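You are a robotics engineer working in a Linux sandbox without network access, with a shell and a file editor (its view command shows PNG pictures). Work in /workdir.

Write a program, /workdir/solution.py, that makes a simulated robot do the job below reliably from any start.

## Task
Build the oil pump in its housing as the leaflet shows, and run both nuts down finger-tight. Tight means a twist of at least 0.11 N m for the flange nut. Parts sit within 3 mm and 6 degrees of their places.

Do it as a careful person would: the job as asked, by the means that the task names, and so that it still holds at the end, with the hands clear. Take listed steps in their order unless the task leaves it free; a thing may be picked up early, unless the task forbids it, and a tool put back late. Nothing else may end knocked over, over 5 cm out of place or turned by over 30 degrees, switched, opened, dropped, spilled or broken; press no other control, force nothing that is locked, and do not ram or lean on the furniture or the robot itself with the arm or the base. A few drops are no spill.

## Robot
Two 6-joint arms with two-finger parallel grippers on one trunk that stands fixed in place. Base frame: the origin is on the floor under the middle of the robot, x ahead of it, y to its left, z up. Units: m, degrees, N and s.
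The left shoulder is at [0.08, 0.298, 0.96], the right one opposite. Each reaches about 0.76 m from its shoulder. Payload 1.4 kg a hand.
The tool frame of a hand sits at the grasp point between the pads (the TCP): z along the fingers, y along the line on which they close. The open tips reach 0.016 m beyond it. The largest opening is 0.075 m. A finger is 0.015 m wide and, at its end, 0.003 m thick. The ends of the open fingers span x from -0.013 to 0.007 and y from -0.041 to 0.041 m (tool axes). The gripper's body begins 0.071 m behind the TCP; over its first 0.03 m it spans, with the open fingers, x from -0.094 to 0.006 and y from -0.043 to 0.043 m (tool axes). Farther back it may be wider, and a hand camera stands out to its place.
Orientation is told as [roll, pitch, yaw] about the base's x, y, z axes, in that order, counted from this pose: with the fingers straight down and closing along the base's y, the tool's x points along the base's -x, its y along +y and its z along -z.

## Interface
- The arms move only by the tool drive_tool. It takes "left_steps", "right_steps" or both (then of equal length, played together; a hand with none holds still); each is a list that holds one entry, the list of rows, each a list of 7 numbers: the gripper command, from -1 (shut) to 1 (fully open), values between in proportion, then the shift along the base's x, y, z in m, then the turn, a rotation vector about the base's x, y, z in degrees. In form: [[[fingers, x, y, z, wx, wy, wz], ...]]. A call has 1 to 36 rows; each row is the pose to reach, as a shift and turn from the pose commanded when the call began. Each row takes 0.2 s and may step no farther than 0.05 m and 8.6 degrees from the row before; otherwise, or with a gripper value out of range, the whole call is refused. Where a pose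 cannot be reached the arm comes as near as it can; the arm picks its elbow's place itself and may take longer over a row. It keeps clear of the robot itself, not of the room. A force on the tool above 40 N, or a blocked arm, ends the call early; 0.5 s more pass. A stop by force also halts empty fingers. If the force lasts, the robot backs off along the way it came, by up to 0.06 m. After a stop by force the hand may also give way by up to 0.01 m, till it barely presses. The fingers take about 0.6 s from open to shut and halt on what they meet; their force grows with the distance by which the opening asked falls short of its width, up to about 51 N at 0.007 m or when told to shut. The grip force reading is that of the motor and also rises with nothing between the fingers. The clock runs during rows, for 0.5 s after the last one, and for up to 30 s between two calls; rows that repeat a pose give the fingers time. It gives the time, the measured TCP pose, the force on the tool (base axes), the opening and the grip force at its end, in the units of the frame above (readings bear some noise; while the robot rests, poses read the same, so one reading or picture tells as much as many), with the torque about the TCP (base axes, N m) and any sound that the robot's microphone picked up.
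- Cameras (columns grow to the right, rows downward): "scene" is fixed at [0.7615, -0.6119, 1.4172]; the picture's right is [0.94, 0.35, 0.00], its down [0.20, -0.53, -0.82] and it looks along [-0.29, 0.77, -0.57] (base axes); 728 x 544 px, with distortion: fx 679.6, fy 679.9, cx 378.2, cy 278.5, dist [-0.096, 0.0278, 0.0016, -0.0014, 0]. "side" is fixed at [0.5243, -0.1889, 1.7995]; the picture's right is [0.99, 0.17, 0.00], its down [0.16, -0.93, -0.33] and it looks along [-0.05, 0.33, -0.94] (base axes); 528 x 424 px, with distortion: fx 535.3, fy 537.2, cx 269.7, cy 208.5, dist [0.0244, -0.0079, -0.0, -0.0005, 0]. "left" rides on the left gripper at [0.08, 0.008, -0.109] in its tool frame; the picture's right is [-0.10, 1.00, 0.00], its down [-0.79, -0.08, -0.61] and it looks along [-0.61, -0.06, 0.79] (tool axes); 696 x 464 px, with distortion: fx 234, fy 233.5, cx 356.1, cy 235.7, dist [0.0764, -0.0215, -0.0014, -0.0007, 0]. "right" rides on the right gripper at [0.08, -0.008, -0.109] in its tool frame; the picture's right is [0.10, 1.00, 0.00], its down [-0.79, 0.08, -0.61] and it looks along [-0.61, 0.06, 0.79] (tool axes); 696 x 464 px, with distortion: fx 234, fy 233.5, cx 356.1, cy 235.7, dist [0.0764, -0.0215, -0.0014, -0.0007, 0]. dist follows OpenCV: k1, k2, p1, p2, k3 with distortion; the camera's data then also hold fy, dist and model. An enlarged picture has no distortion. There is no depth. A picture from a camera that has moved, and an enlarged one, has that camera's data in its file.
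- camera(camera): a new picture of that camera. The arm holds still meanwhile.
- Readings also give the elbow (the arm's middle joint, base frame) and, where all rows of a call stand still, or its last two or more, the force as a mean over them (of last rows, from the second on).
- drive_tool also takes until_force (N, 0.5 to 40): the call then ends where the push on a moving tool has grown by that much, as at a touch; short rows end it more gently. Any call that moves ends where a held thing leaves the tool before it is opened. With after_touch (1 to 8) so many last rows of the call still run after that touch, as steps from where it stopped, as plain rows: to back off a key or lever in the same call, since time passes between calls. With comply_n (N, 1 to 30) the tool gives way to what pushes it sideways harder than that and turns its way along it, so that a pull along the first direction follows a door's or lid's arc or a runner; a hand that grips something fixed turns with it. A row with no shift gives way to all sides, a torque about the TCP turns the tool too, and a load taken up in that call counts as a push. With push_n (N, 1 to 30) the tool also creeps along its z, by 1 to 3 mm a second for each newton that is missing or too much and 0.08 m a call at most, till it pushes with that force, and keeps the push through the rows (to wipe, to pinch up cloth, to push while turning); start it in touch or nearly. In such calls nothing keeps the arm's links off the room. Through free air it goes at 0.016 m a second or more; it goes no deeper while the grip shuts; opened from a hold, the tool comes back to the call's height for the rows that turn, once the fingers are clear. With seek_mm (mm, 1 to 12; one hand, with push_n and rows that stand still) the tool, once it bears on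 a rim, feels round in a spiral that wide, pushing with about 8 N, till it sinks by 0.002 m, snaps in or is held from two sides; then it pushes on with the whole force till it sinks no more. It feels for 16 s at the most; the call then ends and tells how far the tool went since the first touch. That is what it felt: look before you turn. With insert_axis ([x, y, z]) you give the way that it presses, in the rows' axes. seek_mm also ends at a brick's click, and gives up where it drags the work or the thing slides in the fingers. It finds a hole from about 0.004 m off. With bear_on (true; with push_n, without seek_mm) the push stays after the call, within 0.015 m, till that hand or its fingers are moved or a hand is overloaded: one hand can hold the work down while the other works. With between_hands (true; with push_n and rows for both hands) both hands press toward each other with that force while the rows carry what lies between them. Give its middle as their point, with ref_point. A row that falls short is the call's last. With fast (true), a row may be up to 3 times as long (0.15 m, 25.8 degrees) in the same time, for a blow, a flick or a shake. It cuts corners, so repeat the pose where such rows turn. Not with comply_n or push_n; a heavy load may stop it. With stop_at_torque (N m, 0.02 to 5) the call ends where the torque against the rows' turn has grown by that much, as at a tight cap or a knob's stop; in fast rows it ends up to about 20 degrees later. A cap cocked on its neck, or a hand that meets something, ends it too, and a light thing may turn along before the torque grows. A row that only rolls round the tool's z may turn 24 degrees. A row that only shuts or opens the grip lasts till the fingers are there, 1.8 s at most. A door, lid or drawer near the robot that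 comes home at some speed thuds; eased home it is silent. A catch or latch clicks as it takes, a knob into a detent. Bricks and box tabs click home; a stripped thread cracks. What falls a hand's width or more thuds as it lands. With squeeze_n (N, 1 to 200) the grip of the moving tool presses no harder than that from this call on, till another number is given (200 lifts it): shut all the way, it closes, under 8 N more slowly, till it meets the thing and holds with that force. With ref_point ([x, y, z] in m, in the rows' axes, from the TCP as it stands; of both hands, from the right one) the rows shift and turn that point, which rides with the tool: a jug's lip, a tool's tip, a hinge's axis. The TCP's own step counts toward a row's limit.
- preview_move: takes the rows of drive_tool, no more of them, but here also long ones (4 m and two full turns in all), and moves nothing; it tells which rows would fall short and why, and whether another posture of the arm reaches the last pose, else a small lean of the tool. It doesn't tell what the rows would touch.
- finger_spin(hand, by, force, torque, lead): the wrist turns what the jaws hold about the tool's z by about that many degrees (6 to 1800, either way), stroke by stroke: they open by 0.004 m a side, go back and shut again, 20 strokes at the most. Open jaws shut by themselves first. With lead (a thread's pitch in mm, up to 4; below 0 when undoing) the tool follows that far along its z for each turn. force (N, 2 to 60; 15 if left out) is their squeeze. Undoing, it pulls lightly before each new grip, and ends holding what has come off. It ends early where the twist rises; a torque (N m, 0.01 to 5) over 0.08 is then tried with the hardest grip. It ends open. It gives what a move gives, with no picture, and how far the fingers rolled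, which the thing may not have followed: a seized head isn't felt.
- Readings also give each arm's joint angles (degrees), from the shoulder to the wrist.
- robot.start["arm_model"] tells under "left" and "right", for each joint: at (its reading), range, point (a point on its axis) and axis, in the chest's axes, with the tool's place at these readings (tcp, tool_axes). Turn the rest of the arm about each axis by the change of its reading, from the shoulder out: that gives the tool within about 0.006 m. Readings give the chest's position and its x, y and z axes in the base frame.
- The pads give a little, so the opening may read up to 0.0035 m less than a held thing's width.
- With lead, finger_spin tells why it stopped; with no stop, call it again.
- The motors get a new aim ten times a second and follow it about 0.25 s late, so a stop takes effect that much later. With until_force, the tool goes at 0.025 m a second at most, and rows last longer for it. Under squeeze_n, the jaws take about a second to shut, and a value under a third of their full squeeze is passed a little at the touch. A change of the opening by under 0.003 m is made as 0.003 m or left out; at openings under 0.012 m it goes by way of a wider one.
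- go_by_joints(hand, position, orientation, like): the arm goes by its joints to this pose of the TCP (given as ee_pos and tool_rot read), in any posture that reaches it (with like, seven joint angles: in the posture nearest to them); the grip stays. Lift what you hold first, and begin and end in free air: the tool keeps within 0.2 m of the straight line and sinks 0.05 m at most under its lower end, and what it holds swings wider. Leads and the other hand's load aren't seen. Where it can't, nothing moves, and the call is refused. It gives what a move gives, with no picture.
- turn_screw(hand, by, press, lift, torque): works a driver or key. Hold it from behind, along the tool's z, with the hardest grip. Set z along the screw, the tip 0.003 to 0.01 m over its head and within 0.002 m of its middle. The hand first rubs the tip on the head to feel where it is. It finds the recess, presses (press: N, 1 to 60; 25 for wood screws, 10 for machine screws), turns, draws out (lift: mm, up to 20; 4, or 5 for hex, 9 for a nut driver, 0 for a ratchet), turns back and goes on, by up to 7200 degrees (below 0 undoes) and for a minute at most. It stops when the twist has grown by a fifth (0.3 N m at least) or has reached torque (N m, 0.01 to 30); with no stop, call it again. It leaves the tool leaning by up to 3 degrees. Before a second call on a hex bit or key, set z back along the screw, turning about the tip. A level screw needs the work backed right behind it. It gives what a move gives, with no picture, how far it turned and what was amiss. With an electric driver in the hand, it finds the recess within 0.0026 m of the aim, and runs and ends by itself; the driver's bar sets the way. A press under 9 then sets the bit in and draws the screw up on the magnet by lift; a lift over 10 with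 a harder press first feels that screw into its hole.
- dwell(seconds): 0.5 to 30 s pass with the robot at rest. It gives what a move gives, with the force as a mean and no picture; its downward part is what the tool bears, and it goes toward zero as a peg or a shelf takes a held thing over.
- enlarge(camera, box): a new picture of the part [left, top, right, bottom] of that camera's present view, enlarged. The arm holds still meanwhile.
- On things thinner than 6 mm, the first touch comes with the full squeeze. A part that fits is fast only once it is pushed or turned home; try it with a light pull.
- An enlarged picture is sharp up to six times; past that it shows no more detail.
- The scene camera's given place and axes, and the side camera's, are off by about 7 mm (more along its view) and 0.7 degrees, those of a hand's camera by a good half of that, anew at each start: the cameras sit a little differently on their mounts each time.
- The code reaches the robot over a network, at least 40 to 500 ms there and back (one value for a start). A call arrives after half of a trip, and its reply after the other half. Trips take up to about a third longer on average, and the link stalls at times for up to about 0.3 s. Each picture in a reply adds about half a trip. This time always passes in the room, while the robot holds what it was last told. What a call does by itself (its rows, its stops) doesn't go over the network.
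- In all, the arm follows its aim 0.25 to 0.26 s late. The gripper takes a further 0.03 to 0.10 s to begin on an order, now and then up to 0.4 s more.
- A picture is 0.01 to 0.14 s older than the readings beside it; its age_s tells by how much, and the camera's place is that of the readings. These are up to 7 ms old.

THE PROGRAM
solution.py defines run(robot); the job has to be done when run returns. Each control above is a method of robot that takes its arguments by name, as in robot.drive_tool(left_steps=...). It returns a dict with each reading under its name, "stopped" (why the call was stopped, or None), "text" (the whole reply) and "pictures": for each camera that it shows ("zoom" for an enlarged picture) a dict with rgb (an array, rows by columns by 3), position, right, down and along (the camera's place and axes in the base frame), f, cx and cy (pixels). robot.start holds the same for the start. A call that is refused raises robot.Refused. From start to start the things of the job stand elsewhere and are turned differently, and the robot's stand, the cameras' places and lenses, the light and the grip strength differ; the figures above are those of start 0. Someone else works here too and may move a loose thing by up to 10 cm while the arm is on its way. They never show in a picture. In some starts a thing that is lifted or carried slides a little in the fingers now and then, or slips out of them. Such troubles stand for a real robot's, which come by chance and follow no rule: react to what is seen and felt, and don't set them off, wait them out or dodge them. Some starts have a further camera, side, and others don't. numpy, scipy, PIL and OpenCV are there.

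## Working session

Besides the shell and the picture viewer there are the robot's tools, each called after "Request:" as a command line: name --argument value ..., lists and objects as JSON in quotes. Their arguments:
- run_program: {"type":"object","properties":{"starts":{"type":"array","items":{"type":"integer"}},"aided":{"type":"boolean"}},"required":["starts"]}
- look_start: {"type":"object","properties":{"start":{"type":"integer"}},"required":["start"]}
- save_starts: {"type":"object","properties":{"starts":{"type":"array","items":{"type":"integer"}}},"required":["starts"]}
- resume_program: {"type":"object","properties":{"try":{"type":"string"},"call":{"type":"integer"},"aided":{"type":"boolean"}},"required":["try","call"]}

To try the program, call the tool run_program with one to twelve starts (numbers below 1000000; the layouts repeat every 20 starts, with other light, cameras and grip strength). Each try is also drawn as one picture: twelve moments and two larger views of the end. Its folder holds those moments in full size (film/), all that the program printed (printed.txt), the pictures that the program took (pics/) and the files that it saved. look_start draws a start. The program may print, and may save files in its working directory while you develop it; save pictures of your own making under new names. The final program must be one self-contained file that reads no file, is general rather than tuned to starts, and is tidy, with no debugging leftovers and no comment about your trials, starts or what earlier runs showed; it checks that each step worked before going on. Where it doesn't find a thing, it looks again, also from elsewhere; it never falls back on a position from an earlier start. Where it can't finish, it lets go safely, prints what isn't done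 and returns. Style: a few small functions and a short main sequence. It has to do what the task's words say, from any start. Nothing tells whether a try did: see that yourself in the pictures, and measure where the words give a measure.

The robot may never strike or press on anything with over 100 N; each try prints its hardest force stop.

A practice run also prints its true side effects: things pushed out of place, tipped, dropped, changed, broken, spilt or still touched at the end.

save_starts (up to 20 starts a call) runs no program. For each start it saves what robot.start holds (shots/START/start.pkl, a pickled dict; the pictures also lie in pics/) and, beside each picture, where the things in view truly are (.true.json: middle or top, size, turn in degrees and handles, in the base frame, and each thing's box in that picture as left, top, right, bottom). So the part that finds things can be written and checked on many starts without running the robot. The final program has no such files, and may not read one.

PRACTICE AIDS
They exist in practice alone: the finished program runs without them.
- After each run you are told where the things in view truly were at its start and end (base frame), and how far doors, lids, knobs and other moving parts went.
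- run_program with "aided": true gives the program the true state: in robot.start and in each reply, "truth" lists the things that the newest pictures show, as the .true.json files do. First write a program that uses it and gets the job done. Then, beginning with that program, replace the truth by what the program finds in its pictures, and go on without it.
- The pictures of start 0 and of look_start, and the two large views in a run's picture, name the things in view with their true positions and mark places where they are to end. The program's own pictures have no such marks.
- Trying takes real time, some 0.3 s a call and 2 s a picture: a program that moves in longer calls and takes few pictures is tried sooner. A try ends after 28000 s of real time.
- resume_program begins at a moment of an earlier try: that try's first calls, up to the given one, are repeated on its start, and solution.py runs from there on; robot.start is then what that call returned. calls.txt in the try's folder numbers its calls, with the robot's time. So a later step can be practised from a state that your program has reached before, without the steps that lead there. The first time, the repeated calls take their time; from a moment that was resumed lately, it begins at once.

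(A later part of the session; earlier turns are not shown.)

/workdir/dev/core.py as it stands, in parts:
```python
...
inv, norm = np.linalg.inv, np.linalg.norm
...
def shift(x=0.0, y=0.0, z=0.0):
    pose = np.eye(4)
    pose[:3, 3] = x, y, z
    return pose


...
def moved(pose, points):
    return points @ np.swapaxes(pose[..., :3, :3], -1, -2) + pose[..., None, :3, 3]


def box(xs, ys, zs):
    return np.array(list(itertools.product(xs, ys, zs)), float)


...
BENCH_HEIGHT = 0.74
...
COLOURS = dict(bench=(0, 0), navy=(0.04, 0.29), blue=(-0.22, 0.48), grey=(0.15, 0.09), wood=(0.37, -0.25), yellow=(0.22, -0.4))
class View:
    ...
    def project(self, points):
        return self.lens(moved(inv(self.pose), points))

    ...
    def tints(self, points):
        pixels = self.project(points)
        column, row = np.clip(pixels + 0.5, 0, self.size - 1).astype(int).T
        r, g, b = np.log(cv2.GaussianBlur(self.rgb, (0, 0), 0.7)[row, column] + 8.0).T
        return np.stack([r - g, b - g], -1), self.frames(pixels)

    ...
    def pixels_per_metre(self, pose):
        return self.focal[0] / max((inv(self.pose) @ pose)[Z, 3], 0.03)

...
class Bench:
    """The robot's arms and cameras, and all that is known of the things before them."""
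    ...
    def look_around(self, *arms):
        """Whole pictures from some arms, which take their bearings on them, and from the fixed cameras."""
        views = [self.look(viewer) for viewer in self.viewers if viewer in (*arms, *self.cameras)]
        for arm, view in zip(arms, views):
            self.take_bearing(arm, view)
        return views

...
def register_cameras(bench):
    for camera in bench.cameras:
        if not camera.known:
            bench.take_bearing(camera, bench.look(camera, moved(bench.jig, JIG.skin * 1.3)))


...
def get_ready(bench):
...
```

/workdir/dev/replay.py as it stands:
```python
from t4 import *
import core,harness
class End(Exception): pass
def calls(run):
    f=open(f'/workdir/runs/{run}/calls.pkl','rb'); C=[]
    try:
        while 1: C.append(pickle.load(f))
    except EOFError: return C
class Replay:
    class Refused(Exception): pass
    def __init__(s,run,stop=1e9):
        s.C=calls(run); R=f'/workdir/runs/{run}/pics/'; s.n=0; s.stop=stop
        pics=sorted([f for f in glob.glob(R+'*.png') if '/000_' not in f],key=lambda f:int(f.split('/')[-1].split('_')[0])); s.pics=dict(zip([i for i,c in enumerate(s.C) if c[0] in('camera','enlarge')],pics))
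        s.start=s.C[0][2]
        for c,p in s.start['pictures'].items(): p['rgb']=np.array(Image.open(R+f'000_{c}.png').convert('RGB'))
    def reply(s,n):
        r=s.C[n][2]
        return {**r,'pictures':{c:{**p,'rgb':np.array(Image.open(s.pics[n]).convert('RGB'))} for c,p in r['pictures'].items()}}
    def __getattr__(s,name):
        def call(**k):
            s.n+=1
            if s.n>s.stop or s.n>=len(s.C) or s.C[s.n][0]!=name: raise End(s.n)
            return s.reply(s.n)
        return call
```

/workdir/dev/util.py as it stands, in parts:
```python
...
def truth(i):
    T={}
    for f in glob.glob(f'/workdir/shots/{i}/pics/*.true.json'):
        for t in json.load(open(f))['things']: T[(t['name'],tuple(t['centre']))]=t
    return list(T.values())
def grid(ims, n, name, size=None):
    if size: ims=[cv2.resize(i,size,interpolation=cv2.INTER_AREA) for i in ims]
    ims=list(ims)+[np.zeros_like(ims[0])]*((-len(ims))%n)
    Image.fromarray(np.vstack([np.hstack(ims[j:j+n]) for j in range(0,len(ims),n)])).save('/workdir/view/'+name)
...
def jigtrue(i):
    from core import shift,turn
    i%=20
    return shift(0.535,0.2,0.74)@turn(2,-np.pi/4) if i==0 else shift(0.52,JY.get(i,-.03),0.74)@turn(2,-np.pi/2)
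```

```bash
cd /workdir/dev; cat t4.py sheet.py util.py ed.py; python - <<'E'
from t4 import *
for i in (20,17,28):
    J=inv(jigtrue(i))
    for t in truth(i%20): print(i,t['name'],np.round(np.array(t['centre'])*1e3), ((J@[*t['centre'],1])[:3]*1e3).round())
E
```

```text
from util import *; from core import *
import time
from harness import NAMES
def from_truth(b,tr):
    tr=list(tr)
    for p in b.parts:
        c=sorted([t for t in tr if t['name']==NAMES[p.name]],key=lambda t:t['centre'][1])
        if c:
            t=c[0]; tr=[x for x in tr if x['centre']!=t['centre']]; p.pose=shift(*t['centre'][:2],t['foot_top_z'][0])@turn(Z,t['yaw']*DEG)
            if t.get('tilt',0)>45: p.pose=shift(*t['centre'])@turn(Z,np.pi)@turn(Y,np.pi/2)@turn(Z,np.pi/4)@shift(z=-.034)
def fake(i):
    class R: pass
    R.start=start(i); b=Bench(R); b.jig=jigtrue(i); b.holder.pose=b.jig@shift(-.15,.04); from_truth(b,truth(i)); return b
if __name__=='__main__':
  import core; core.note=lambda *a:print(f'{a[1][:5]} {a[2]:.1f} {a[3][0]} {a[5]}'+('' if a[6] else f' via {a[7].round(2)}'),end=' | ')
  for i in range(20):
    b=fake(i); t=time.time(); print(i,end=' ')
    for p in b.parts:
        for k in range(4):
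            try: _,_,p.pose,done=plan_move(b,p)
            except Trouble: break
            if done: break
        p.pose=seat_pose(b,p); p.seated=True
    print(round(time.time()-t,1))
import sys,glob,cv2,numpy as np
fs=[f for a in sys.argv[2:] for f in sorted(glob.glob(f'/workdir/runs/{sys.argv[1]}/snap/{a}*'))] if len(sys.argv)>2 else sorted(glob.glob('/workdir/runs/'+sys.argv[1]))
ims=[]
for f in fs:
    im=cv2.imread(f)
    for k in range(im.shape[1]//696):
        i=im[:,k*696:(k+1)*696].copy(); cv2.putText(i,f.split('/')[-3]+' '+f.split('/')[-1],(5,18),0,0.6,(0,255,255),2); ims.append(i)
ims=ims[:20]; n=2 if len(ims)<5 else 3 if len(ims)<10 else 4
ims+=[ims[0]*0]*(-len(ims)%n); G=np.vstack([np.hstack(ims[j:j+n]) for j in range(0,len(ims),n)]); k=min(1,1800/G.shape[1])
cv2.imwrite('/workdir/view/a.png',cv2.resize(G,None,fx=k,fy=k,interpolation=cv2.INTER_AREA))
import numpy as np, cv2, pickle, json, glob
from PIL import Image
def proj(p, X):
    R=np.array([p['right'],p['down'],p['along']],float); u,_,v=np.linalg.svd(R); R=u@v
    c=(np.asarray(X,float)-p['position'])@R.T
    x=c[...,0]/c[...,2]; y=c[...,1]/c[...,2]
    if p.get('dist') is not None:
        k1,k2,p1,p2,k3=p['dist']; r=x*x+y*y; g=1+k1*r+k2*r*r+k3*r**3
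        x,y=x*g+2*p1*x*y+p2*(r+2*x*x), y*g+p1*(r+2*y*y)+2*p2*x*y
    return np.stack([x*p['f']+p['cx'], y*p.get('fy',p['f'])+p['cy']],-1)
def start(i): return pickle.load(open(f'/workdir/shots/{i}/start.pkl','rb'))
def truth(i):
    T={}
    for f in glob.glob(f'/workdir/shots/{i}/pics/*.true.json'):
        for t in json.load(open(f))['things']: T[(t['name'],tuple(t['centre']))]=t
    return list(T.values())
def grid(ims, n, name, size=None):
    if size: ims=[cv2.resize(i,size,interpolation=cv2.INTER_AREA) for i in ims]
    ims=list(ims)+[np.zeros_like(ims[0])]*((-len(ims))%n)
    Image.fromarray(np.vstack([np.hstack(ims[j:j+n]) for j in range(0,len(ims),n)])).save('/workdir/view/'+name)
def loadpic(f):
    p=json.load(open(f.replace('.png','.json'))); p['rgb']=np.array(Image.open(f).convert('RGB')); return p
def ortho(p,c,yaw,z,half,res,step=0.01,T=None):
    hx,hy=half if np.ndim(half) else (half,half)
    xs=np.arange(-hx,hx,res); ys=np.arange(hy,-hy,-res); x,y=np.meshgrid(xs,ys); a=np.radians(yaw)
    X=np.stack([c[0]+x*np.cos(a)-y*np.sin(a),c[1]+x*np.sin(a)+y*np.cos(a),0*x+z],-1)
    if T is not None: X=X@T[:3,:3].T+T[:3,3]
    uv=proj(p,X).astype(np.float32); im=cv2.remap(p['rgb'],uv[...,0],uv[...,1],cv2.INTER_CUBIC)
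    if step:
      for gx in np.arange(-20,21)*step:
        for gy in np.arange(-20,21)*step:
            cv2.circle(im,(int(round((gx+hx)/res)),int(round((hy-gy)/res))),2 if gx==gy==0 else 1,(255,0,0),-1)
    return im
def scatter(series,xr,yr,title='',size=(320,260),line=False):
    W,H=size; im=np.full((H,W,3),255,np.uint8)
    f=lambda x,y:(int((x-xr[0])/(xr[1]-xr[0])*(W-1)),int((yr[1]-y)/(yr[1]-yr[0])*(H-1)))
    for r,ax in((xr,0),(yr,1)):
        st=10**np.floor(np.log10((r[1]-r[0])/2)); st=st/2 if (r[1]-r[0])/st<4 else st
        for t in np.arange(np.ceil(r[0]/st),r[1]/st)*st:
            a,b=(f(t,yr[0]),f(t,yr[1])) if ax==0 else (f(xr[0],t),f(xr[1],t))
            cv2.line(im,a,b,(215,215,215)); cv2.putText(im,f'{t:g}',(a[0]+1,a[1]-2),0,0.33,(0,0,0))
    for (x,y),c in zip(series,[(220,0,0),(0,150,0),(0,0,255),(200,120,0),(160,0,160),(0,160,160),(0,0,0)]*9):
        P=[f(np.clip(a,*xr),np.clip(b,*yr)) for a,b in zip(x,y)]
        for p in P: cv2.circle(im,p,1,c,-1)
        if line and P: cv2.polylines(im,[np.array(P)],False,c)
    cv2.putText(im,title,(30,12),0,0.45,(0,0,0)); cv2.rectangle(im,(0,0),(W-1,H-1),(0,0,0)); return im
def show(v,things,blockers=(),im=None,col=(255,0,0),k=1):
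    im=cv2.resize(v.rgb,None,fx=k,fy=k,interpolation=cv2.INTER_CUBIC) if im is None else im; k=im.shape[0]/v.rgb.shape[0]
    for p in v.outline(things,blockers)[1]: cv2.circle(im,tuple(np.round(((p+.5)*k-.5)*16).astype(int)),14,col,-1,shift=4)
    return im
JY={3:-.13,4:-.13,9:-.13,10:-.13,6:-.08,16:-.08,12:.07,19:.07,7:.02,11:.02}
def jigtrue(i):
    from core import shift,turn
    i%=20
    return shift(0.535,0.2,0.74)@turn(2,-np.pi/4) if i==0 else shift(0.52,JY.get(i,-.03),0.74)@turn(2,-np.pi/2)
def sub(f,a,b,n=1):
    import glob
    f=glob.glob(f'/workdir/src/{f}_*.py')[0]; s=open(f).read(); assert s.count(a)>=1 and (n==0 or s.count(a)==n),(f,s.count(a),a); open(f,'w').write(s.replace(a,b))
20 outer rotor [551. 341. 750.] [-88. 111.  10.]
20 inner rotor [457.   5. 774.] [  83. -193.   34.]
20 relief plunger [368. 198. 750.] [-117. -120.   10.]
20 relief spring [385. 444. 751.] [-279.   66.   11.]
20 pump cover [679.  12. 752.] [235. -31.  12.]
20 flange nut [620. 153. 745.] [93. 27.  5.]
20 flange nut [529. 100. 745.] [ 66. -75.   5.]
17 outer rotor [419. -32. 750.] [   2. -101.   10.]
17 inner rotor [ 460. -173.  774.] [143. -60.  34.]
17 relief plunger [486. 240. 750.] [-270.  -34.   10.]
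17 relief spring [571. 207. 751.] [-237.   51.   11.]
17 pump cover [ 568. -162.  752.] [132.  48.  12.]
17 flange nut [ 435. -269.  745.] [239. -85.   5.]
17 flange nut [ 344. -271.  745.] [ 241. -176.    5.]
17 panel cover [ 490. -470.  768.] [440. -30.  28.]
17 pump relay [ 630. -496.  764.] [466. 110.  24.]
17 fan relay [ 630. -444.  764.] [414. 110.  24.]
17 horn relay [ 630. -548.  764.] [518. 110.  24.]
17 fan relay [ 630. -392.  764.] [362. 110.  24.]
28 outer rotor [358. 140. 750.] [-170. -162.   10.]
28 inner rotor [669. -93. 774.] [ 63. 149.  34.]
28 relief plunger [502. 146. 750.] [-176.  -18.   10.]
28 relief spring [602.  22. 751.] [-52.  82.  11.]
28 pump cover [348.  24. 752.] [ -54. -172.   12.]
28 flange nut [ 642. -157.  745.] [127. 122.   5.]
28 flange nut [453. -34. 745.] [  4. -67.   5.]
28 panel cover [ 490. -470.  768.] [440. -30.  28.]
28 fan relay [ 630. -444.  764.] [414. 110.  24.]
28 fan relay [ 630. -392.  764.] [362. 110.  24.]
28 pump relay [ 630. -496.  764.] [466. 110.  24.]
28 horn relay [ 630. -548.  764.] [518. 110.  24.]
```

```bash
cd /workdir/dev; ls ../runs/014_start17/snap | head -40 | tr '\n' ' '; python sheet.py 014_start17 0065_survey
```

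```text
0003_recognise_107.jpg 0045_recognise_38.jpg 0047_recognise_28.jpg 0047_recognise_40.jpg 0047_recognise_64.jpg 0049_recognise_28.jpg 0049_recognise_40.jpg 0051_recognise_40.jpg 0053_recognise_40.jpg 0055_recognise_40.jpg 0057_recognise_40.jpg 0059_recognise_12.jpg 0061_recognise_10.jpg 0061_recognise_12.jpg 0063_recognise_10.jpg 0065_recognise_10.jpg 0065_survey.jpg 0070_refit_outer_rotor.jpg 0074_refit_outer_rotor.jpg 0082_refit_outer_rotor.jpg 0090_refit_outer_rotor.jpg 0100_refit_outer_rotor.jpg 0107_survey.jpg 0111_survey.jpg 0115_survey.jpg 0119_survey.jpg 0123_survey.jpg 0127_survey.jpg 0131_survey.jpg 0135_survey.jpg 
```

View /workdir/view/a.png

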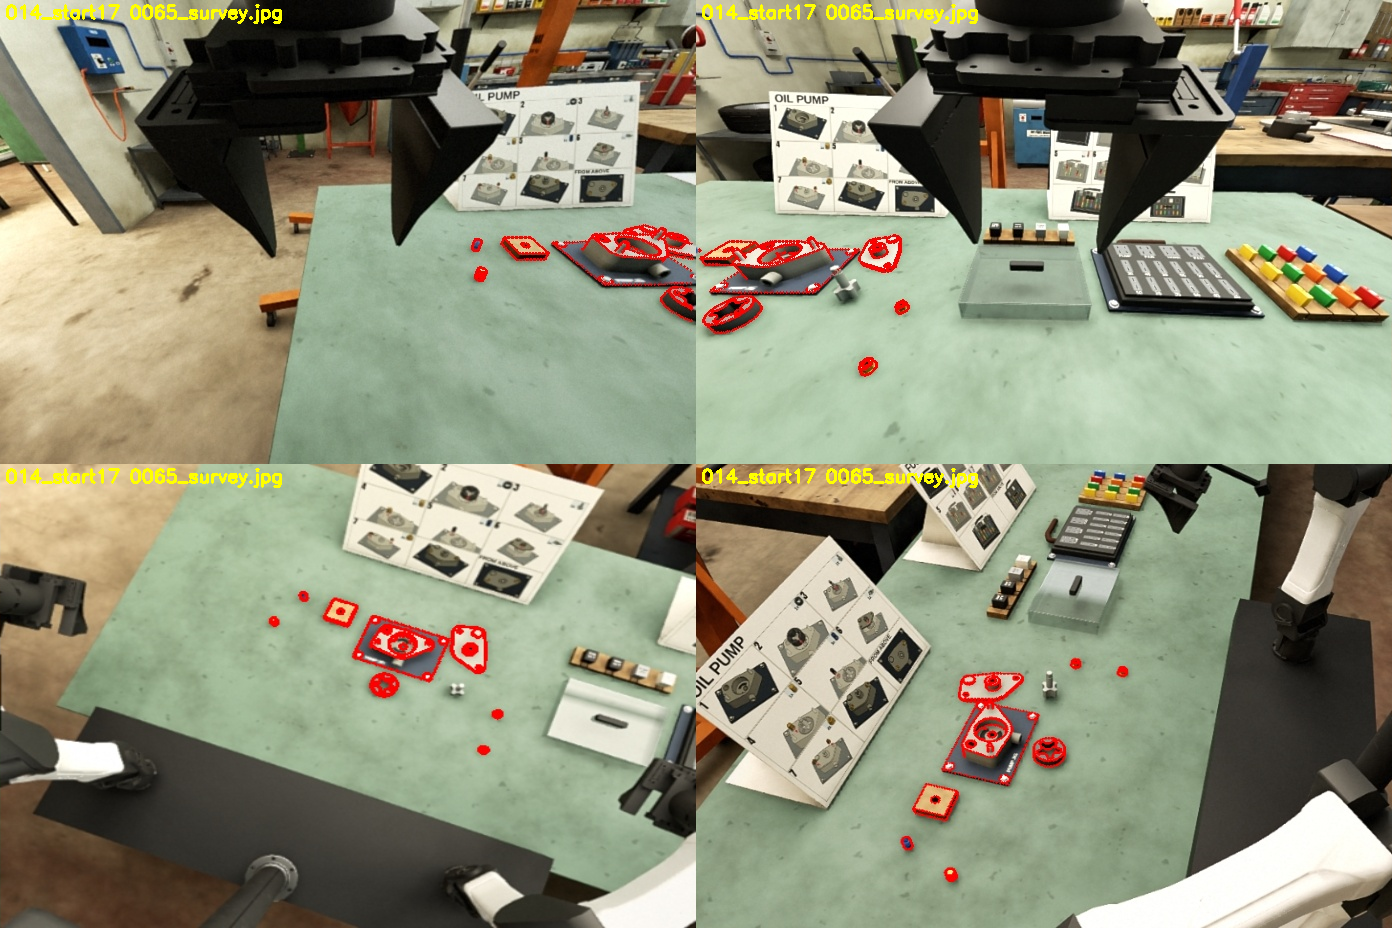

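```bash
cd /workdir/dev; cat > t7.py <<'E'
from replay import *
import sys,copy
core.note=lambda *a:None; core.snap=lambda *a:None; core.audit=lambda *a:None
out={}
for run in sys.argv[1:]:
    R=Replay(run); b=Bench(R)
    try:
        get_ready(b); register_cameras(b); views=b.look_around(*b.arms)
    except End as e: print('end',e); continue
    b.robot=None
    for a in b.arms: a.robot=None
    out[run]=(b,views); print(run,R.n)
pickle.dump(out,open('sv14.pkl','wb'))
E
python t7.py 014_start{5,14,17,20,22,28}
cat > t8.py <<'E'
from replay import *
import util
S=pickle.load(open('sv14.pkl','rb')); ims=[]
for run,(b,views) in S.items():
    i=int(run.split('start')[1]); T=[t for t in truth(i%20) if t['name']=='inner rotor'][0]
    c=moved(b.jig@inv(jigtrue(i)),np.array([T['centre']]))[0]
    row=[]
    for v in views:
        p=v.project(c[None])[0]; r=.05*v.pixels_per_metre(shift(*c))
        im=cv2.getRectSubPix(v.rgb,(int(2*r),int(2*r)),tuple(map(float,np.clip(p,0,v.size-1)))); row.append(cv2.resize(im,(220,220),interpolation=cv2.INTER_NEAREST))
    ims+=row+[row[0]*0]*(4-len(row))
util.grid(ims,8,'a.png')
E
python t8.py
```

```text
014_start5 43
014_start14 43
014_start17 43
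014_start20 43
014_start22 43
014_start28 43
```

View /workdir/view/a.png

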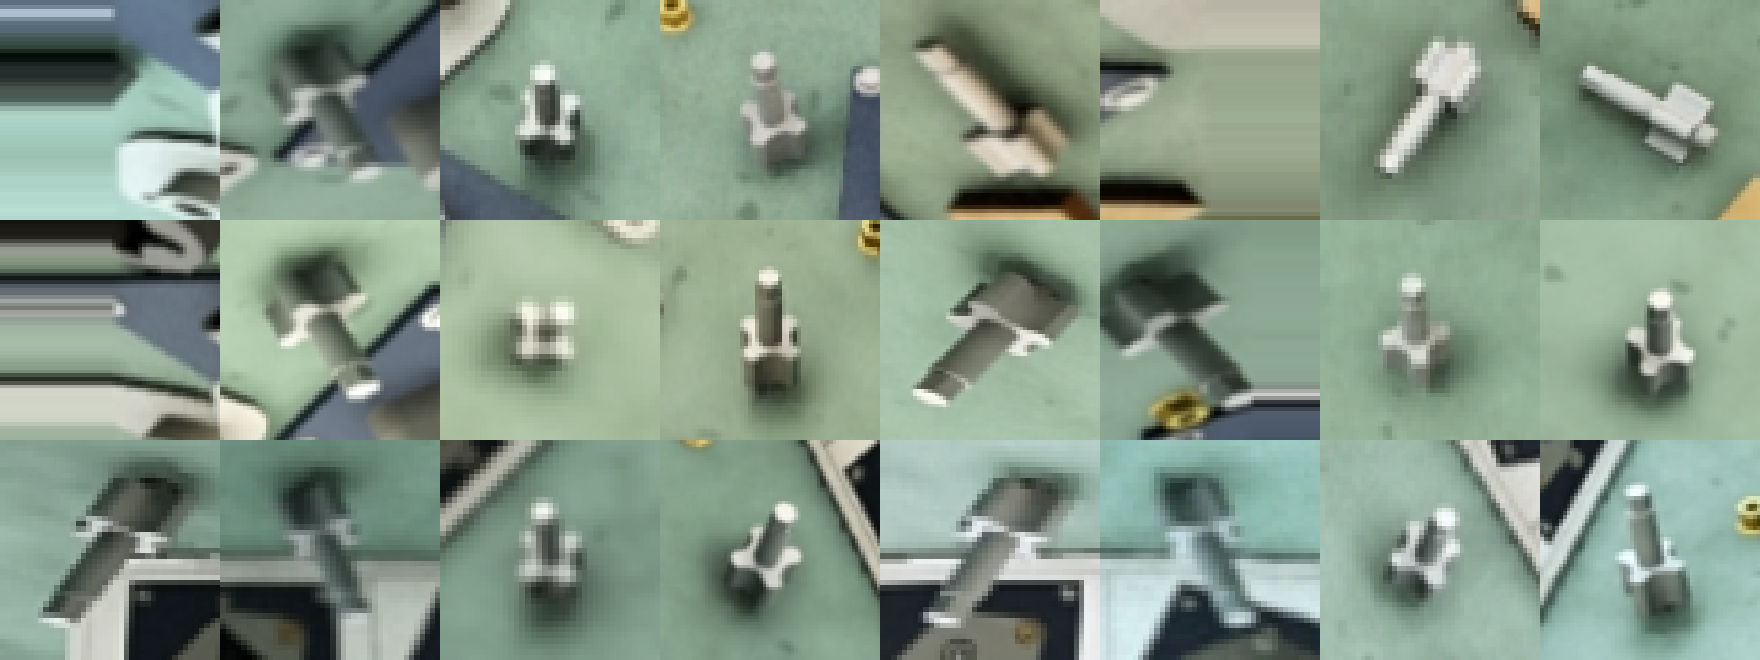

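```bash
cd /workdir/runs; for s in 14 5 22; do echo == $s; grep -E "vote .* -0\.|TROUBLE|DONE|plan|strokes" 014_start$s/log.txt | cut -c1-130; done; echo; grep -h -E "vote" 014_*/log.txt | awk '{n=$4; if ($5 ~ /[a-z]/) n=n $5; v=$NF; printf "%s %.1f\n", n, v}' | sort | uniq -c | awk '{printf "%s:%s x%s; ", $2,$3,$1}'
```

```text
== 14
[59 78] plan outer rotor 3.8278 right 0 42 True [ 0.51 -0.02  0.78]
[63 105] vote outer rotor -0.0562
[63 105] TROUBLE something has been moved
[72 116] plan outer rotor 3.8464 right 0 42 True [ 0.51 -0.02  0.78]
[76 128] vote outer rotor -0.1409
[76 128] TROUBLE something has been moved
[85 139] plan outer rotor 3.8204 right 0 42 True [ 0.51 -0.02  0.78]
[89 152] vote outer rotor -0.0378
[190 306] DONE fit outer rotor
[194 306] plan inner rotor 17.3299 left 132 -42 False [0.32 0.12 0.74]
[228 372] plan inner rotor 1.1975 right 30 30 True [ 0.51 -0.03  0.76]
[287 477] DONE fit inner rotor
[291 477] plan plunger 2.2631 left 348 30 True [0.53 0.02 0.78]
[329 551] DONE fit plunger
[333 551] plan spring 15.764 left 342 48 True [0.53 0.02 0.78]
[398 664] DONE fit spring
[402 664] plan cover 4.7253 left 288 24 False [0.36 0.   0.74]
[427 709] plan cover 1.9636 right 96 30 True [ 0.51 -0.02  0.79]
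[499 831] DONE fit cover
[503 831] plan first nut 2.6188 right 330 30 True [ 0.53 -0.07  0.8 ]
[507 839] vote first nut -0.8
[507 839] TROUBLE something has been moved
[516 848] plan first nut 2.5165 right 330 30 True [ 0.53 -0.07  0.8 ]
[577 955] DONE fit first nut
[581 955] plan second nut 3.1247 right 330 36 True [0.5  0.02 0.8 ]
[620 1028] DONE fit second nut
[624 1028] strokes 7.8651 1 120 60 36
[819 1450] DONE tighten first nut
[823 1450] strokes 7.4287 0 120 0 36
[958 1790] DONE tighten second nut
== 5
[73 82] plan outer rotor 1.9405 right 36 30 True [ 0.53 -0.03  0.78]
[127 202] DONE fit outer rotor
[131 202] plan inner rotor 0.9217 right 306 30 True [ 0.53 -0.03  0.76]
[184 299] DONE fit inner rotor
[188 299] plan plunger 2.324 right 42 36 True [0.55 0.01 0.78]
[193 312] vote plunger -0.8
[193 312] TROUBLE something has been moved
[203 325] plan plunger 2.0533 right 60 36 True [0.55 0.01 0.78]
[249 415] DONE fit plunger
[253 415] plan spring 2.1609 right 54 36 True [0.55 0.01 0.78]
[310 520] DONE fit spring
[314 520] plan cover 1.1981 right 114 30 True [ 0.53 -0.03  0.79]
[380 631] DONE fit cover
[384 631] plan first nut 2.3788 right 330 30 True [ 0.55 -0.07  0.8 ]
[445 734] DONE fit first nut
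[449 734] plan second nut 2.3946 right 330 30 True [0.51 0.02 0.8 ]
[497 820] DONE fit second nut
[501 820] strokes 7.4624 1 120 60 36
[635 1173] DONE tighten first nut
[639 1173] strokes 7.454 0 120 0 36
[798 1562] DONE tighten second nut
== 22
[68 88] plan outer rotor 2.5824 left 294 36 True [ 0.52 -0.03  0.78]
[113 216] DONE fit outer rotor
[117 216] plan inner rotor 1.9898 right 294 42 True [ 0.52 -0.03  0.76]
[195 362] DONE fit inner rotor
[199 362] plan plunger 2.4906 left 348 30 True [0.54 0.01 0.78]
[256 476] DONE fit plunger
[260 476] plan spring 2.1856 right 42 36 True [0.54 0.01 0.78]
[300 560] DONE fit spring
[304 560] plan cover 1.6109 right 96 30 True [ 0.52 -0.03  0.79]
[376 696] DONE fit cover
[380 696] plan first nut 2.29 right 30 30 True [ 0.54 -0.07  0.8 ]
[429 794] DONE fit first nut
[433 794] plan second nut 5.5679 right 6 48 True [0.51 0.02 0.8 ]
[454 835] TROUBLE the fingers do not get round the second nut
[462 847] plan second nut 7.3148 right 6 48 True [0.51 0.02 0.8 ]
[515 964] DONE fit second nut
[519 964] strokes 7.5064 1 120 60 36
[664 1362] DONE tighten first nut
[668 1362] strokes 7.5255 0 120 0 36
[813 1749] DONE tighten second nut

cover:0.4 x1; cover:0.6 x1; cover:0.7 x8; cover:0.8 x39; cover:0.9 x28; firstnut:-0.8 x1; firstnut:0.3 x1; firstnut:0.5 x10; firstnut:0.6 x18; firstnut:0.7 x2; firstnut:0.8 x14; firstnut:0.9 x39; holder:0.1 x1; holder:0.5 x2; holder:0.6 x1; holder:0.7 x4; holder:0.8 x92; innerrotor:0.0 x16; innerrotor:0.1 x2; innerrotor:0.3 x1; innerrotor:0.4 x2; innerrotor:0.5 x2; innerrotor:0.6 x2; innerrotor:0.7 x1; innerrotor:0.8 x6; outerrotor:-0.0 x1; outerrotor:-0.1 x2; outerrotor:0.3 x1; outerrotor:0.5 x1; outerrotor:0.6 x2; plunger:-0.8 x1; plunger:0.4 x1; plunger:0.7 x3; plunger:0.8 x13; plunger:0.9 x45; secondnut:0.2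 x1; secondnut:0.5 x1; secondnut:0.6 x18; secondnut:0.7 x21; secondnut:0.8 x22; secondnut:0.9 x31; spring:0.4 x1; spring:0.5 x2; spring:0.6 x8; spring:0.7 x6; spring:0.8 x52; spring:0.9 x1; 
```

```bash
cd /workdir/runs; grep -vE "vote|spots|AT |travel|bearing|recognise" 014_start5/log.txt | sed -n '1,140p' | cut -c1-150
```

```text
[13 23] fingers 0.9178 [ 5.21  1.24 -8.47  0.23  0.18 -0.11]
[27 56] fingers 0.9315 [-1.28 -0.   -3.06 -0.04  0.08  0.04]
[73 82] plan outer rotor 1.9405 right 36 30 True [ 0.53 -0.03  0.78]
[78 124] refit outer rotor [0.88] [-2.31 -2.55  2.56  0.08 -0.02  0.23]
[82 130] refit outer rotor [0.89] [-1.18  0.94  0.07  0.    0.18  0.06]
[84 134] at grip [-0.29 -0.15  0.23 -0.13  0.18  0.06]
[85 136] shut 0.0512 [-0.33 -0.22  0.13 -0.14  0.22  0.05]
[90 146] refit outer rotor [0.78 0.87] [ 0.14  0.11  0.13 -0.12  0.    0.01]
[105 167] refit outer rotor [0.76 0.85] [-0.07 -0.    0.02  0.01  0.16  0.02]
[105 167] hover [ 0.92 -0.37 -1.56  0.15 -0.58 -0.12]
[114 178] refit outer rotor [0.78 0.88] [-0.02 -0.03 -0.01  0.01  0.03  0.01]
[114 178] hover [-0.6   0.02 -1.53  0.24 -0.21 -0.09]
[117 180] refit outer rotor [0.77 0.89] [ 0.04  0.01  0.01  0.01 -0.06 -0.02]
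[117 180] hover [ 0.43  0.11 -1.15  0.09 -0.47  0.38]
[118 183] down 0.004 0 [ 0.58  0.79 -3.5   0.15 -0.07 -0.1 ] [-0.2, 0.3, -1.1]
[119 185] down 0.0 0 [ 0.77  0.63  0.61 -0.03 -0.    0.11] [0.8, 1.0, -1.5]
[124 193] refit outer rotor [0.9  0.73] [-0.3   0.12 -0.07  0.19  0.14  9.88]
[127 202] DONE fit outer rotor
[131 202] plan inner rotor 0.9217 right 306 30 True [ 0.53 -0.03  0.76]
[136 212] refit inner rotor [0.81] [ 0.8   0.07 -0.12  0.14 -0.07 -0.03]
[140 220] refit inner rotor [0.88] [-0.63  0.37 -0.07 -0.07 -0.05  0.1 ]
[143 225] at grip [ 0.52  0.49 -0.36  0.05 -0.27  0.05]
[144 226] shut 0.0112 [ 0.44  0.54 -0.45  0.04 -0.25  0.06]
[149 238] refit inner rotor [0.93 0.89] [ 0.2   0.08  0.12 -0.05  0.19 -0.41]
[154 244] refit inner rotor [0.88 0.84] [-0.05  0.11  0.04  0.31  0.1   0.11]
[154 244] hover [-1.75  2.41 -2.6  -0.01  0.23  0.27]
[164 256] refit inner rotor [0.91 0.83] [ 0.2  -0.21 -0.04 -0.39 -0.28 -0.08]
[164 256] hover [ 0.39 -0.17 -1.76  0.32  0.17 -0.08]
[165 259] down 0.016 0 [  0.03  -0.27 -17.51   0.05   0.01   0.21] [-5.2, -1.6, -1.2]
[166 261] down 0.012 0 [ -1.57  -0.47 -12.19   0.01   0.11   0.22] [-2.1, -0.8, -1.7]
[167 263] down 0.008 0 [-1.38 -0.4  -6.47  0.2  -0.11  0.11] [0.3, 0.1, -0.9]
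[168 265] down 0.004 0 [-1.63 -0.66 -4.43 -0.04  0.3   0.1 ] [4.3, 3.0, -0.2]
[169 266] down 0.0 0 [-1.61 -0.41 -3.86  0.01  0.28  0.03] [-4.4, -0.7, 2.2]
[170 268] down -0.002 0 [-1.56 -0.65 -3.95 -0.06  0.25 -0.01] [1.6, 1.8, 2.0]
[171 270] down -0.002 2 [-1.1  -0.63 -3.44 -0.32  0.12 -1.82] [-3.6, -1.8, 1.1]
[172 273] down -0.002 -2 [-0.02 -1.49 -3.27 -0.03  0.04  1.65] [-1.0, -1.1, 1.5]
[173 275] down -0.002 0 [-0.56 -0.57 -3.19 -0.27 -0.05  0.23] [-2.2, -0.4, 1.0]
[181 290] refit inner rotor [0.95 0.82] [ 0.25  0.04 -0.14 -0.02  0.15  5.01]
[184 299] DONE fit inner rotor
[188 299] plan plunger 2.324 right 42 36 True [0.55 0.01 0.78]
[193 312] TROUBLE something has been moved
[203 325] plan plunger 2.0533 right 60 36 True [0.55 0.01 0.78]
[209 340] refit plunger [0.88] [ 0.39  0.26  1.6   0.16 -0.09  0.06]
[211 344] refit plunger [0.9] [ 0.19 -0.76 -0.26  0.1   0.04  0.17]
[215 350] at grip [ 0.22  0.45 -0.14  0.16  0.17  0.17]
[216 352] shut 0.0125 [0.25 0.5  0.   0.18 0.16 0.18]
[221 362] refit plunger [0.86 0.71] [ 0.52  0.38  0.39 -0.07 -0.13  0.01]
[236 382] refit plunger [0.86 0.72] [ 0.1  -0.01 -0.02 -0.16 -0.13  0.03]
[236 382] hover [-0.29 -0.22 -2.88  0.03  0.08 -0.11]
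[237 385] down 0.004 0 [-1.44 -0.37 -5.62 -0.18  0.3   0.01] [0.2, 1.2, -0.1]
[238 387] down 0.0 0 [-1.46 -0.51 -5.23 -0.2   0.32 -0.  ] [-3.0, -1.3, 1.5]
[239 389] down -0.002 0 [-1.41 -0.4  -5.27 -0.19  0.31  0.01] [-4.8, -2.4, 1.8]
[240 394] down -0.002 -8 [ 0.16 -0.62 -4.45  0.   -0.08  8.09] [1.4, 0.0, 1.3]
[241 398] down -0.002 -16 [-0.41  0.34  2.58 -0.19 -0.04 16.04] [-4.0, -2.8, -0.3]
[246 406] refit plunger [1.] [-0.04  0.11  0.61 -0.3  -0.02  0.01]
[249 415] DONE fit plunger
[253 415] plan spring 2.1609 right 54 36 True [0.55 0.01 0.78]
[259 428] refit spring [0.66] [ 0.77  0.43 -0.05  0.   -0.02 -0.19]
[262 433] refit spring [0.67] [-1.74  1.53  0.03 -0.05 -0.03  0.05]
[269 444] at grip [-0.17 -0.67 -0.54 -0.05  0.2   0.09]
[270 445] shut 0.0113 [-0.   -0.87 -0.73 -0.06  0.22  0.07]
[275 458] refit spring [0.67 0.59] [-0.82 -0.68  1.06  0.33  0.4  -0.01]
[280 464] refit spring [0.77 0.6 ] [-0.07  0.31  0.13 -0.5  -1.42 -0.01]
[280 464] hover [ 1.16 -2.45 -2.68  0.65  1.37 -0.16]
[285 469] refit spring [0.76 0.54] [ 0.07 -0.2   0.06  0.7   0.28 -0.03]
[285 469] hover [-0.37  1.36 -2.73 -0.46 -0.34  0.28]
[293 479] refit spring [0.84 0.59] [-0.04  0.15  0.03 -0.73 -0.6  -0.06]
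[293 479] hover [ 0.25 -0.24 -2.79  0.71  0.6   0.2 ]
[294 482] down 0.008 0 [-0.77 -2.06 -8.2  -0.11  0.16 -0.17] [-2.3, -1.6, -0.8]
[295 484] down 0.004 0 [-0.95 -2.11 -7.62 -0.13  0.21 -0.17] [5.4, 2.9, 1.8]
[296 486] down 0.0 0 [-0.9  -1.95 -7.33 -0.21  0.33 -0.16] [6.6, 5.7, 2.7]
[297 488] down -0.002 0 [-0.88 -1.94 -7.01 -0.25  0.39 -0.16] [0.4, 0.8, 3.5]
[298 492] down -0.002 -8 [-0.15 -1.39 -6.02 -0.55 -0.01  7.8 ] [-1.2, -3.2, 3.7]
[299 497] down -0.002 -16 [-0.08  0.33  1.69  0.01 -0.15 16.27] [3.8, 1.5, 0.4]
[307 511] refit spring [0.6  0.79] [ 0.14 -0.15 -0.34 -0.24  0.45  0.4 ]
[310 520] DONE fit spring
[314 520] plan cover 1.1981 right 114 30 True [ 0.53 -0.03  0.79]
[319 531] refit cover [0.91] [-0.56 -0.14  0.07  0.06  0.05 -0.43]
[322 536] refit cover [0.93] [-0.15 -0.65  0.03 -0.11  0.09 -0.1 ]
[331 550] at grip [ 0.07  0.06  0.74  0.13 -0.22  0.08]
[332 551] shut 0.0237 [-0.06  0.06  0.88  0.13 -0.22  0.08]
[337 564] refit cover [0.93 0.85] [ 0.32  0.26  0.57 -0.1  -0.09  0.02]
[352 584] refit cover [0.94 0.87] [-0.71 -0.44 -2.36 -0.87  1.93  1.05]
[352 584] hover [ 0.54  1.06  0.29  0.98 -2.22 -0.97]
[357 590] refit cover [0.94 0.86] [-0.03 -0.01  0.01  0.02  0.06 -0.  ]
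[357 590] hover [-0.07  0.45 -1.61  0.08  0.09 -0.06]
[358 592] down 0.004 0 [ 1.27  1.    1.04  0.38 -0.51 -0.02] [5.2, 3.0, -1.6]
[359 594] down 0.0 0 [ 1.44  0.73  0.79  0.06 -0.32  0.12] [2.9, 2.7, -0.2]
[363 597] refit cover [0.92 0.91] [-0.02 -0.    0.01 -0.03 -0.04 -0.01]
[363 597] hover [-0.03  0.15 -3.25  0.03 -0.01  0.16]
[364 600] down 0.02 0 [  1.09   1.05 -14.54   0.26  -0.33   0.12] [-2.6, -2.0, -3.0]
[365 601] down 0.016 0 [  0.87   1.08 -15.08   0.1    0.03   0.04] [-1.0, -0.9, -1.9]
[366 603] down 0.012 0 [ 0.88  0.9  -9.32  0.23 -0.22  0.02] [-1.3, -0.1, -1.5]
[367 604] down 0.008 0 [ 0.99  0.49 -7.88  0.05 -0.2   0.11] [-4.0, -2.4, -2.0]
[368 606] down 0.004 0 [ 1.12  0.4  -1.4   0.2  -0.44  0.09] [-0.2, 0.0, -2.7]
[369 608] down 0.0 0 [ 0.42  0.33 -0.94  0.13 -0.29  0.07] [1.0, 1.6, -1.6]
[377 623] refit cover [0.82 0.7 ] [-0.09  0.47  0.03 -0.05 -0.02  0.3 ]
[380 631] DONE fit cover
[384 631] plan first nut 2.3788 right 330 30 True [ 0.55 -0.07  0.8 ]
[389 642] refit first nut [0.92] [-1.15 -0.37  0.56 -0.06 -0.06 -1.16]
[394 650] refit first nut [0.98] [-0.85  1.5   0.41 -0.06  0.11  0.01]
[398 656] at grip [-0.56 -0.11 -0.54 -0.21 -0.06  0.09]
[399 657] shut 0.012 [-0.67  0.17 -0.53 -0.21 -0.06  0.12]
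[404 670] refit first nut [0.71 0.74] [ 0.51  0.54  0.1  -0.37  0.33  0.27]
[411 679] refit first nut [0.67 0.78] [-0.07 -0.03  0.07 -0.05 -0.05 -0.01]
[411 679] hover [-1.13  1.88 -2.98 -0.23 -0.16  0.19]
[418 688] refit first nut [0.68 0.76] [ 0.02  0.01  0.    0.03 -0.09  0.09]
[418 688] hover [ 1.05 -0.73 -2.66  0.02 -0.13 -0.22]
[425 696] refit first nut [0.7  0.79] [ 0.02  0.02 -0.03 -0.04 -0.01  0.04]
[425 696] hover [-0.08 -0.66 -3.01  0.03  0.09  0.04]
[431 703] refit first nut [0.71 0.9 ] [-0.06 -0.02  0.03  0.11  0.03  0.04]
[431 703] hover [-0.17  0.06 -2.92  0.08  0.09  0.1 ]
[432 706] down 0.008 0 [ 0.65 -0.48 -8.26 -0.13  0.   -0.04] [-0.9, 0.8, 0.0]
[433 708] down 0.004 0 [-0.03 -0.05 -3.04  0.06 -0.06  0.05] [-0.6, 1.0, -2.3]
[434 710] down 0.0 0 [ 0.25 -0.07 -2.43  0.07 -0.12 -0.04] [-0.9, 0.3, 1.3]
[442 725] refit first nut [0.96 0.88] [ 0.04  0.04  0.32  0.03 -0.2  -0.45]
[445 734] DONE fit first nut
[449 734] plan second nut 2.3946 right 330 30 True [0.51 0.02 0.8 ]
[454 743] refit second nut [0.94] [-1.33 -0.89  0.8   0.03 -0.06 -0.37]
[457 748] refit second nut [0.94] [-0.89  1.18  0.14 -0.08  0.12 -0.13]
[458 750] at grip [-0.24  0.56 -0.12 -0.07 -0.08 -0.01]
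[459 751] shut 0.012 [-0.3   0.63 -0.12 -0.08 -0.08 -0.01]
[464 765] refit second nut [0.91 0.76] [ 0.42 -0.41  0.02 -0.23  0.28  0.19]
[479 786] refit second nut [0.93 0.74] [ 0.14  0.17 -0.08  0.16 -0.1   0.13]
[479 786] hover [ 0.26  1.07 -2.62 -0.05  0.12 -0.07]
[483 790] refit second nut [0.9  0.85] [-0.01  0.1   0.   -0.07 -0.05 -0.15]
[483 790] hover [-0.38 -0.04 -3.08 -0.23  0.3  -0.  ]
[484 793] down 0.008 0 [ 0.44 -0.04 -5.39  0.02 -0.12  0.04] [-0.3, -0.2, -0.4]
[485 794] down 0.004 0 [ 0.02  0.03 -2.78  0.04 -0.16  0.05] [-3.9, -3.1, 1.2]
[486 796] down 0.0 0 [-0.29  0.44 -2.78  0.06 -0.11  0.05] [-3.7, -1.6, 2.6]
[494 811] refit second nut [0.96 0.87] [ 0.04  0.05  0.4  -0.02 -0.19 -0.15]
[497 820] DONE fit second nut
[501 820] strokes 7.4624 1 120 60 36
[503 830] refit first nut [0.96] [-0.01 -0.01 -0.02  0.    0.14  0.02]
[506 834] refit first nut [0.97] [ 0.02  0.    0.   -0.    0.08 -0.38]
[509 844] stroke 59.0039 112.2921 1.0131 0.012
[512 850] refit first nut [0.95] [-0.04  0.01 -0.01 -0.02  0.06  0.46]
[515 861] stroke 58.6121 121.9616 0.5406 0.012
[518 866] refit first nut [0.93] [-0.01  0.01 -0.04  0.    0.05  1.15]
[522 878] stroke 58.1481 121.2762 0.7274 0.012
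```

```bash
cd /workdir/dev; cat > t9.py <<'E'
from replay import *
import util
S=pickle.load(open('sv14.pkl','rb')); ims=[]
for run,(b,views) in S.items():
    for v in views:
        pts=box(np.arange(0.25, 0.7, 0.01), np.arange(-0.4, 0.5, 0.01), [BENCH_HEIGHT])
        g,fr=v.tints(pts); gr=np.argsort(g.sum(1)+9*~fr)[:fr.sum()//2+1]
        L=np.log(cv2.GaussianBlur(v.rgb,(0,0),.7)+8.0)
        px=np.clip(v.project(pts[gr])+.5,0,v.size-1).astype(int)
        l0=np.median(L[px[:,1],px[:,0]],axis=0); D=L-l0
        t=np.stack([D[...,0]-D[...,1],D[...,2]-D[...,1]],-1)
        c=norm(t[...,None,:]-list(COLOURS.values()),axis=-1).argmin(-1)
        pal=np.array([(0,160,0),(0,0,120),(0,120,255),(200,200,200),(160,90,0),(255,255,0),(255,0,0),(255,150,150),(255,0,255)],np.uint8)
        c[(c==0)&(D[...,1]<-.5)]=6; c[(c==0)&(D[...,1]<-.35)]=7; c[(c==0)&(D[...,1]>.25)]=8
        ims.append(pal[c])
util.grid(ims,4,'a.png',(440,300))
E
python t9.py
```

```text
(no output)
```

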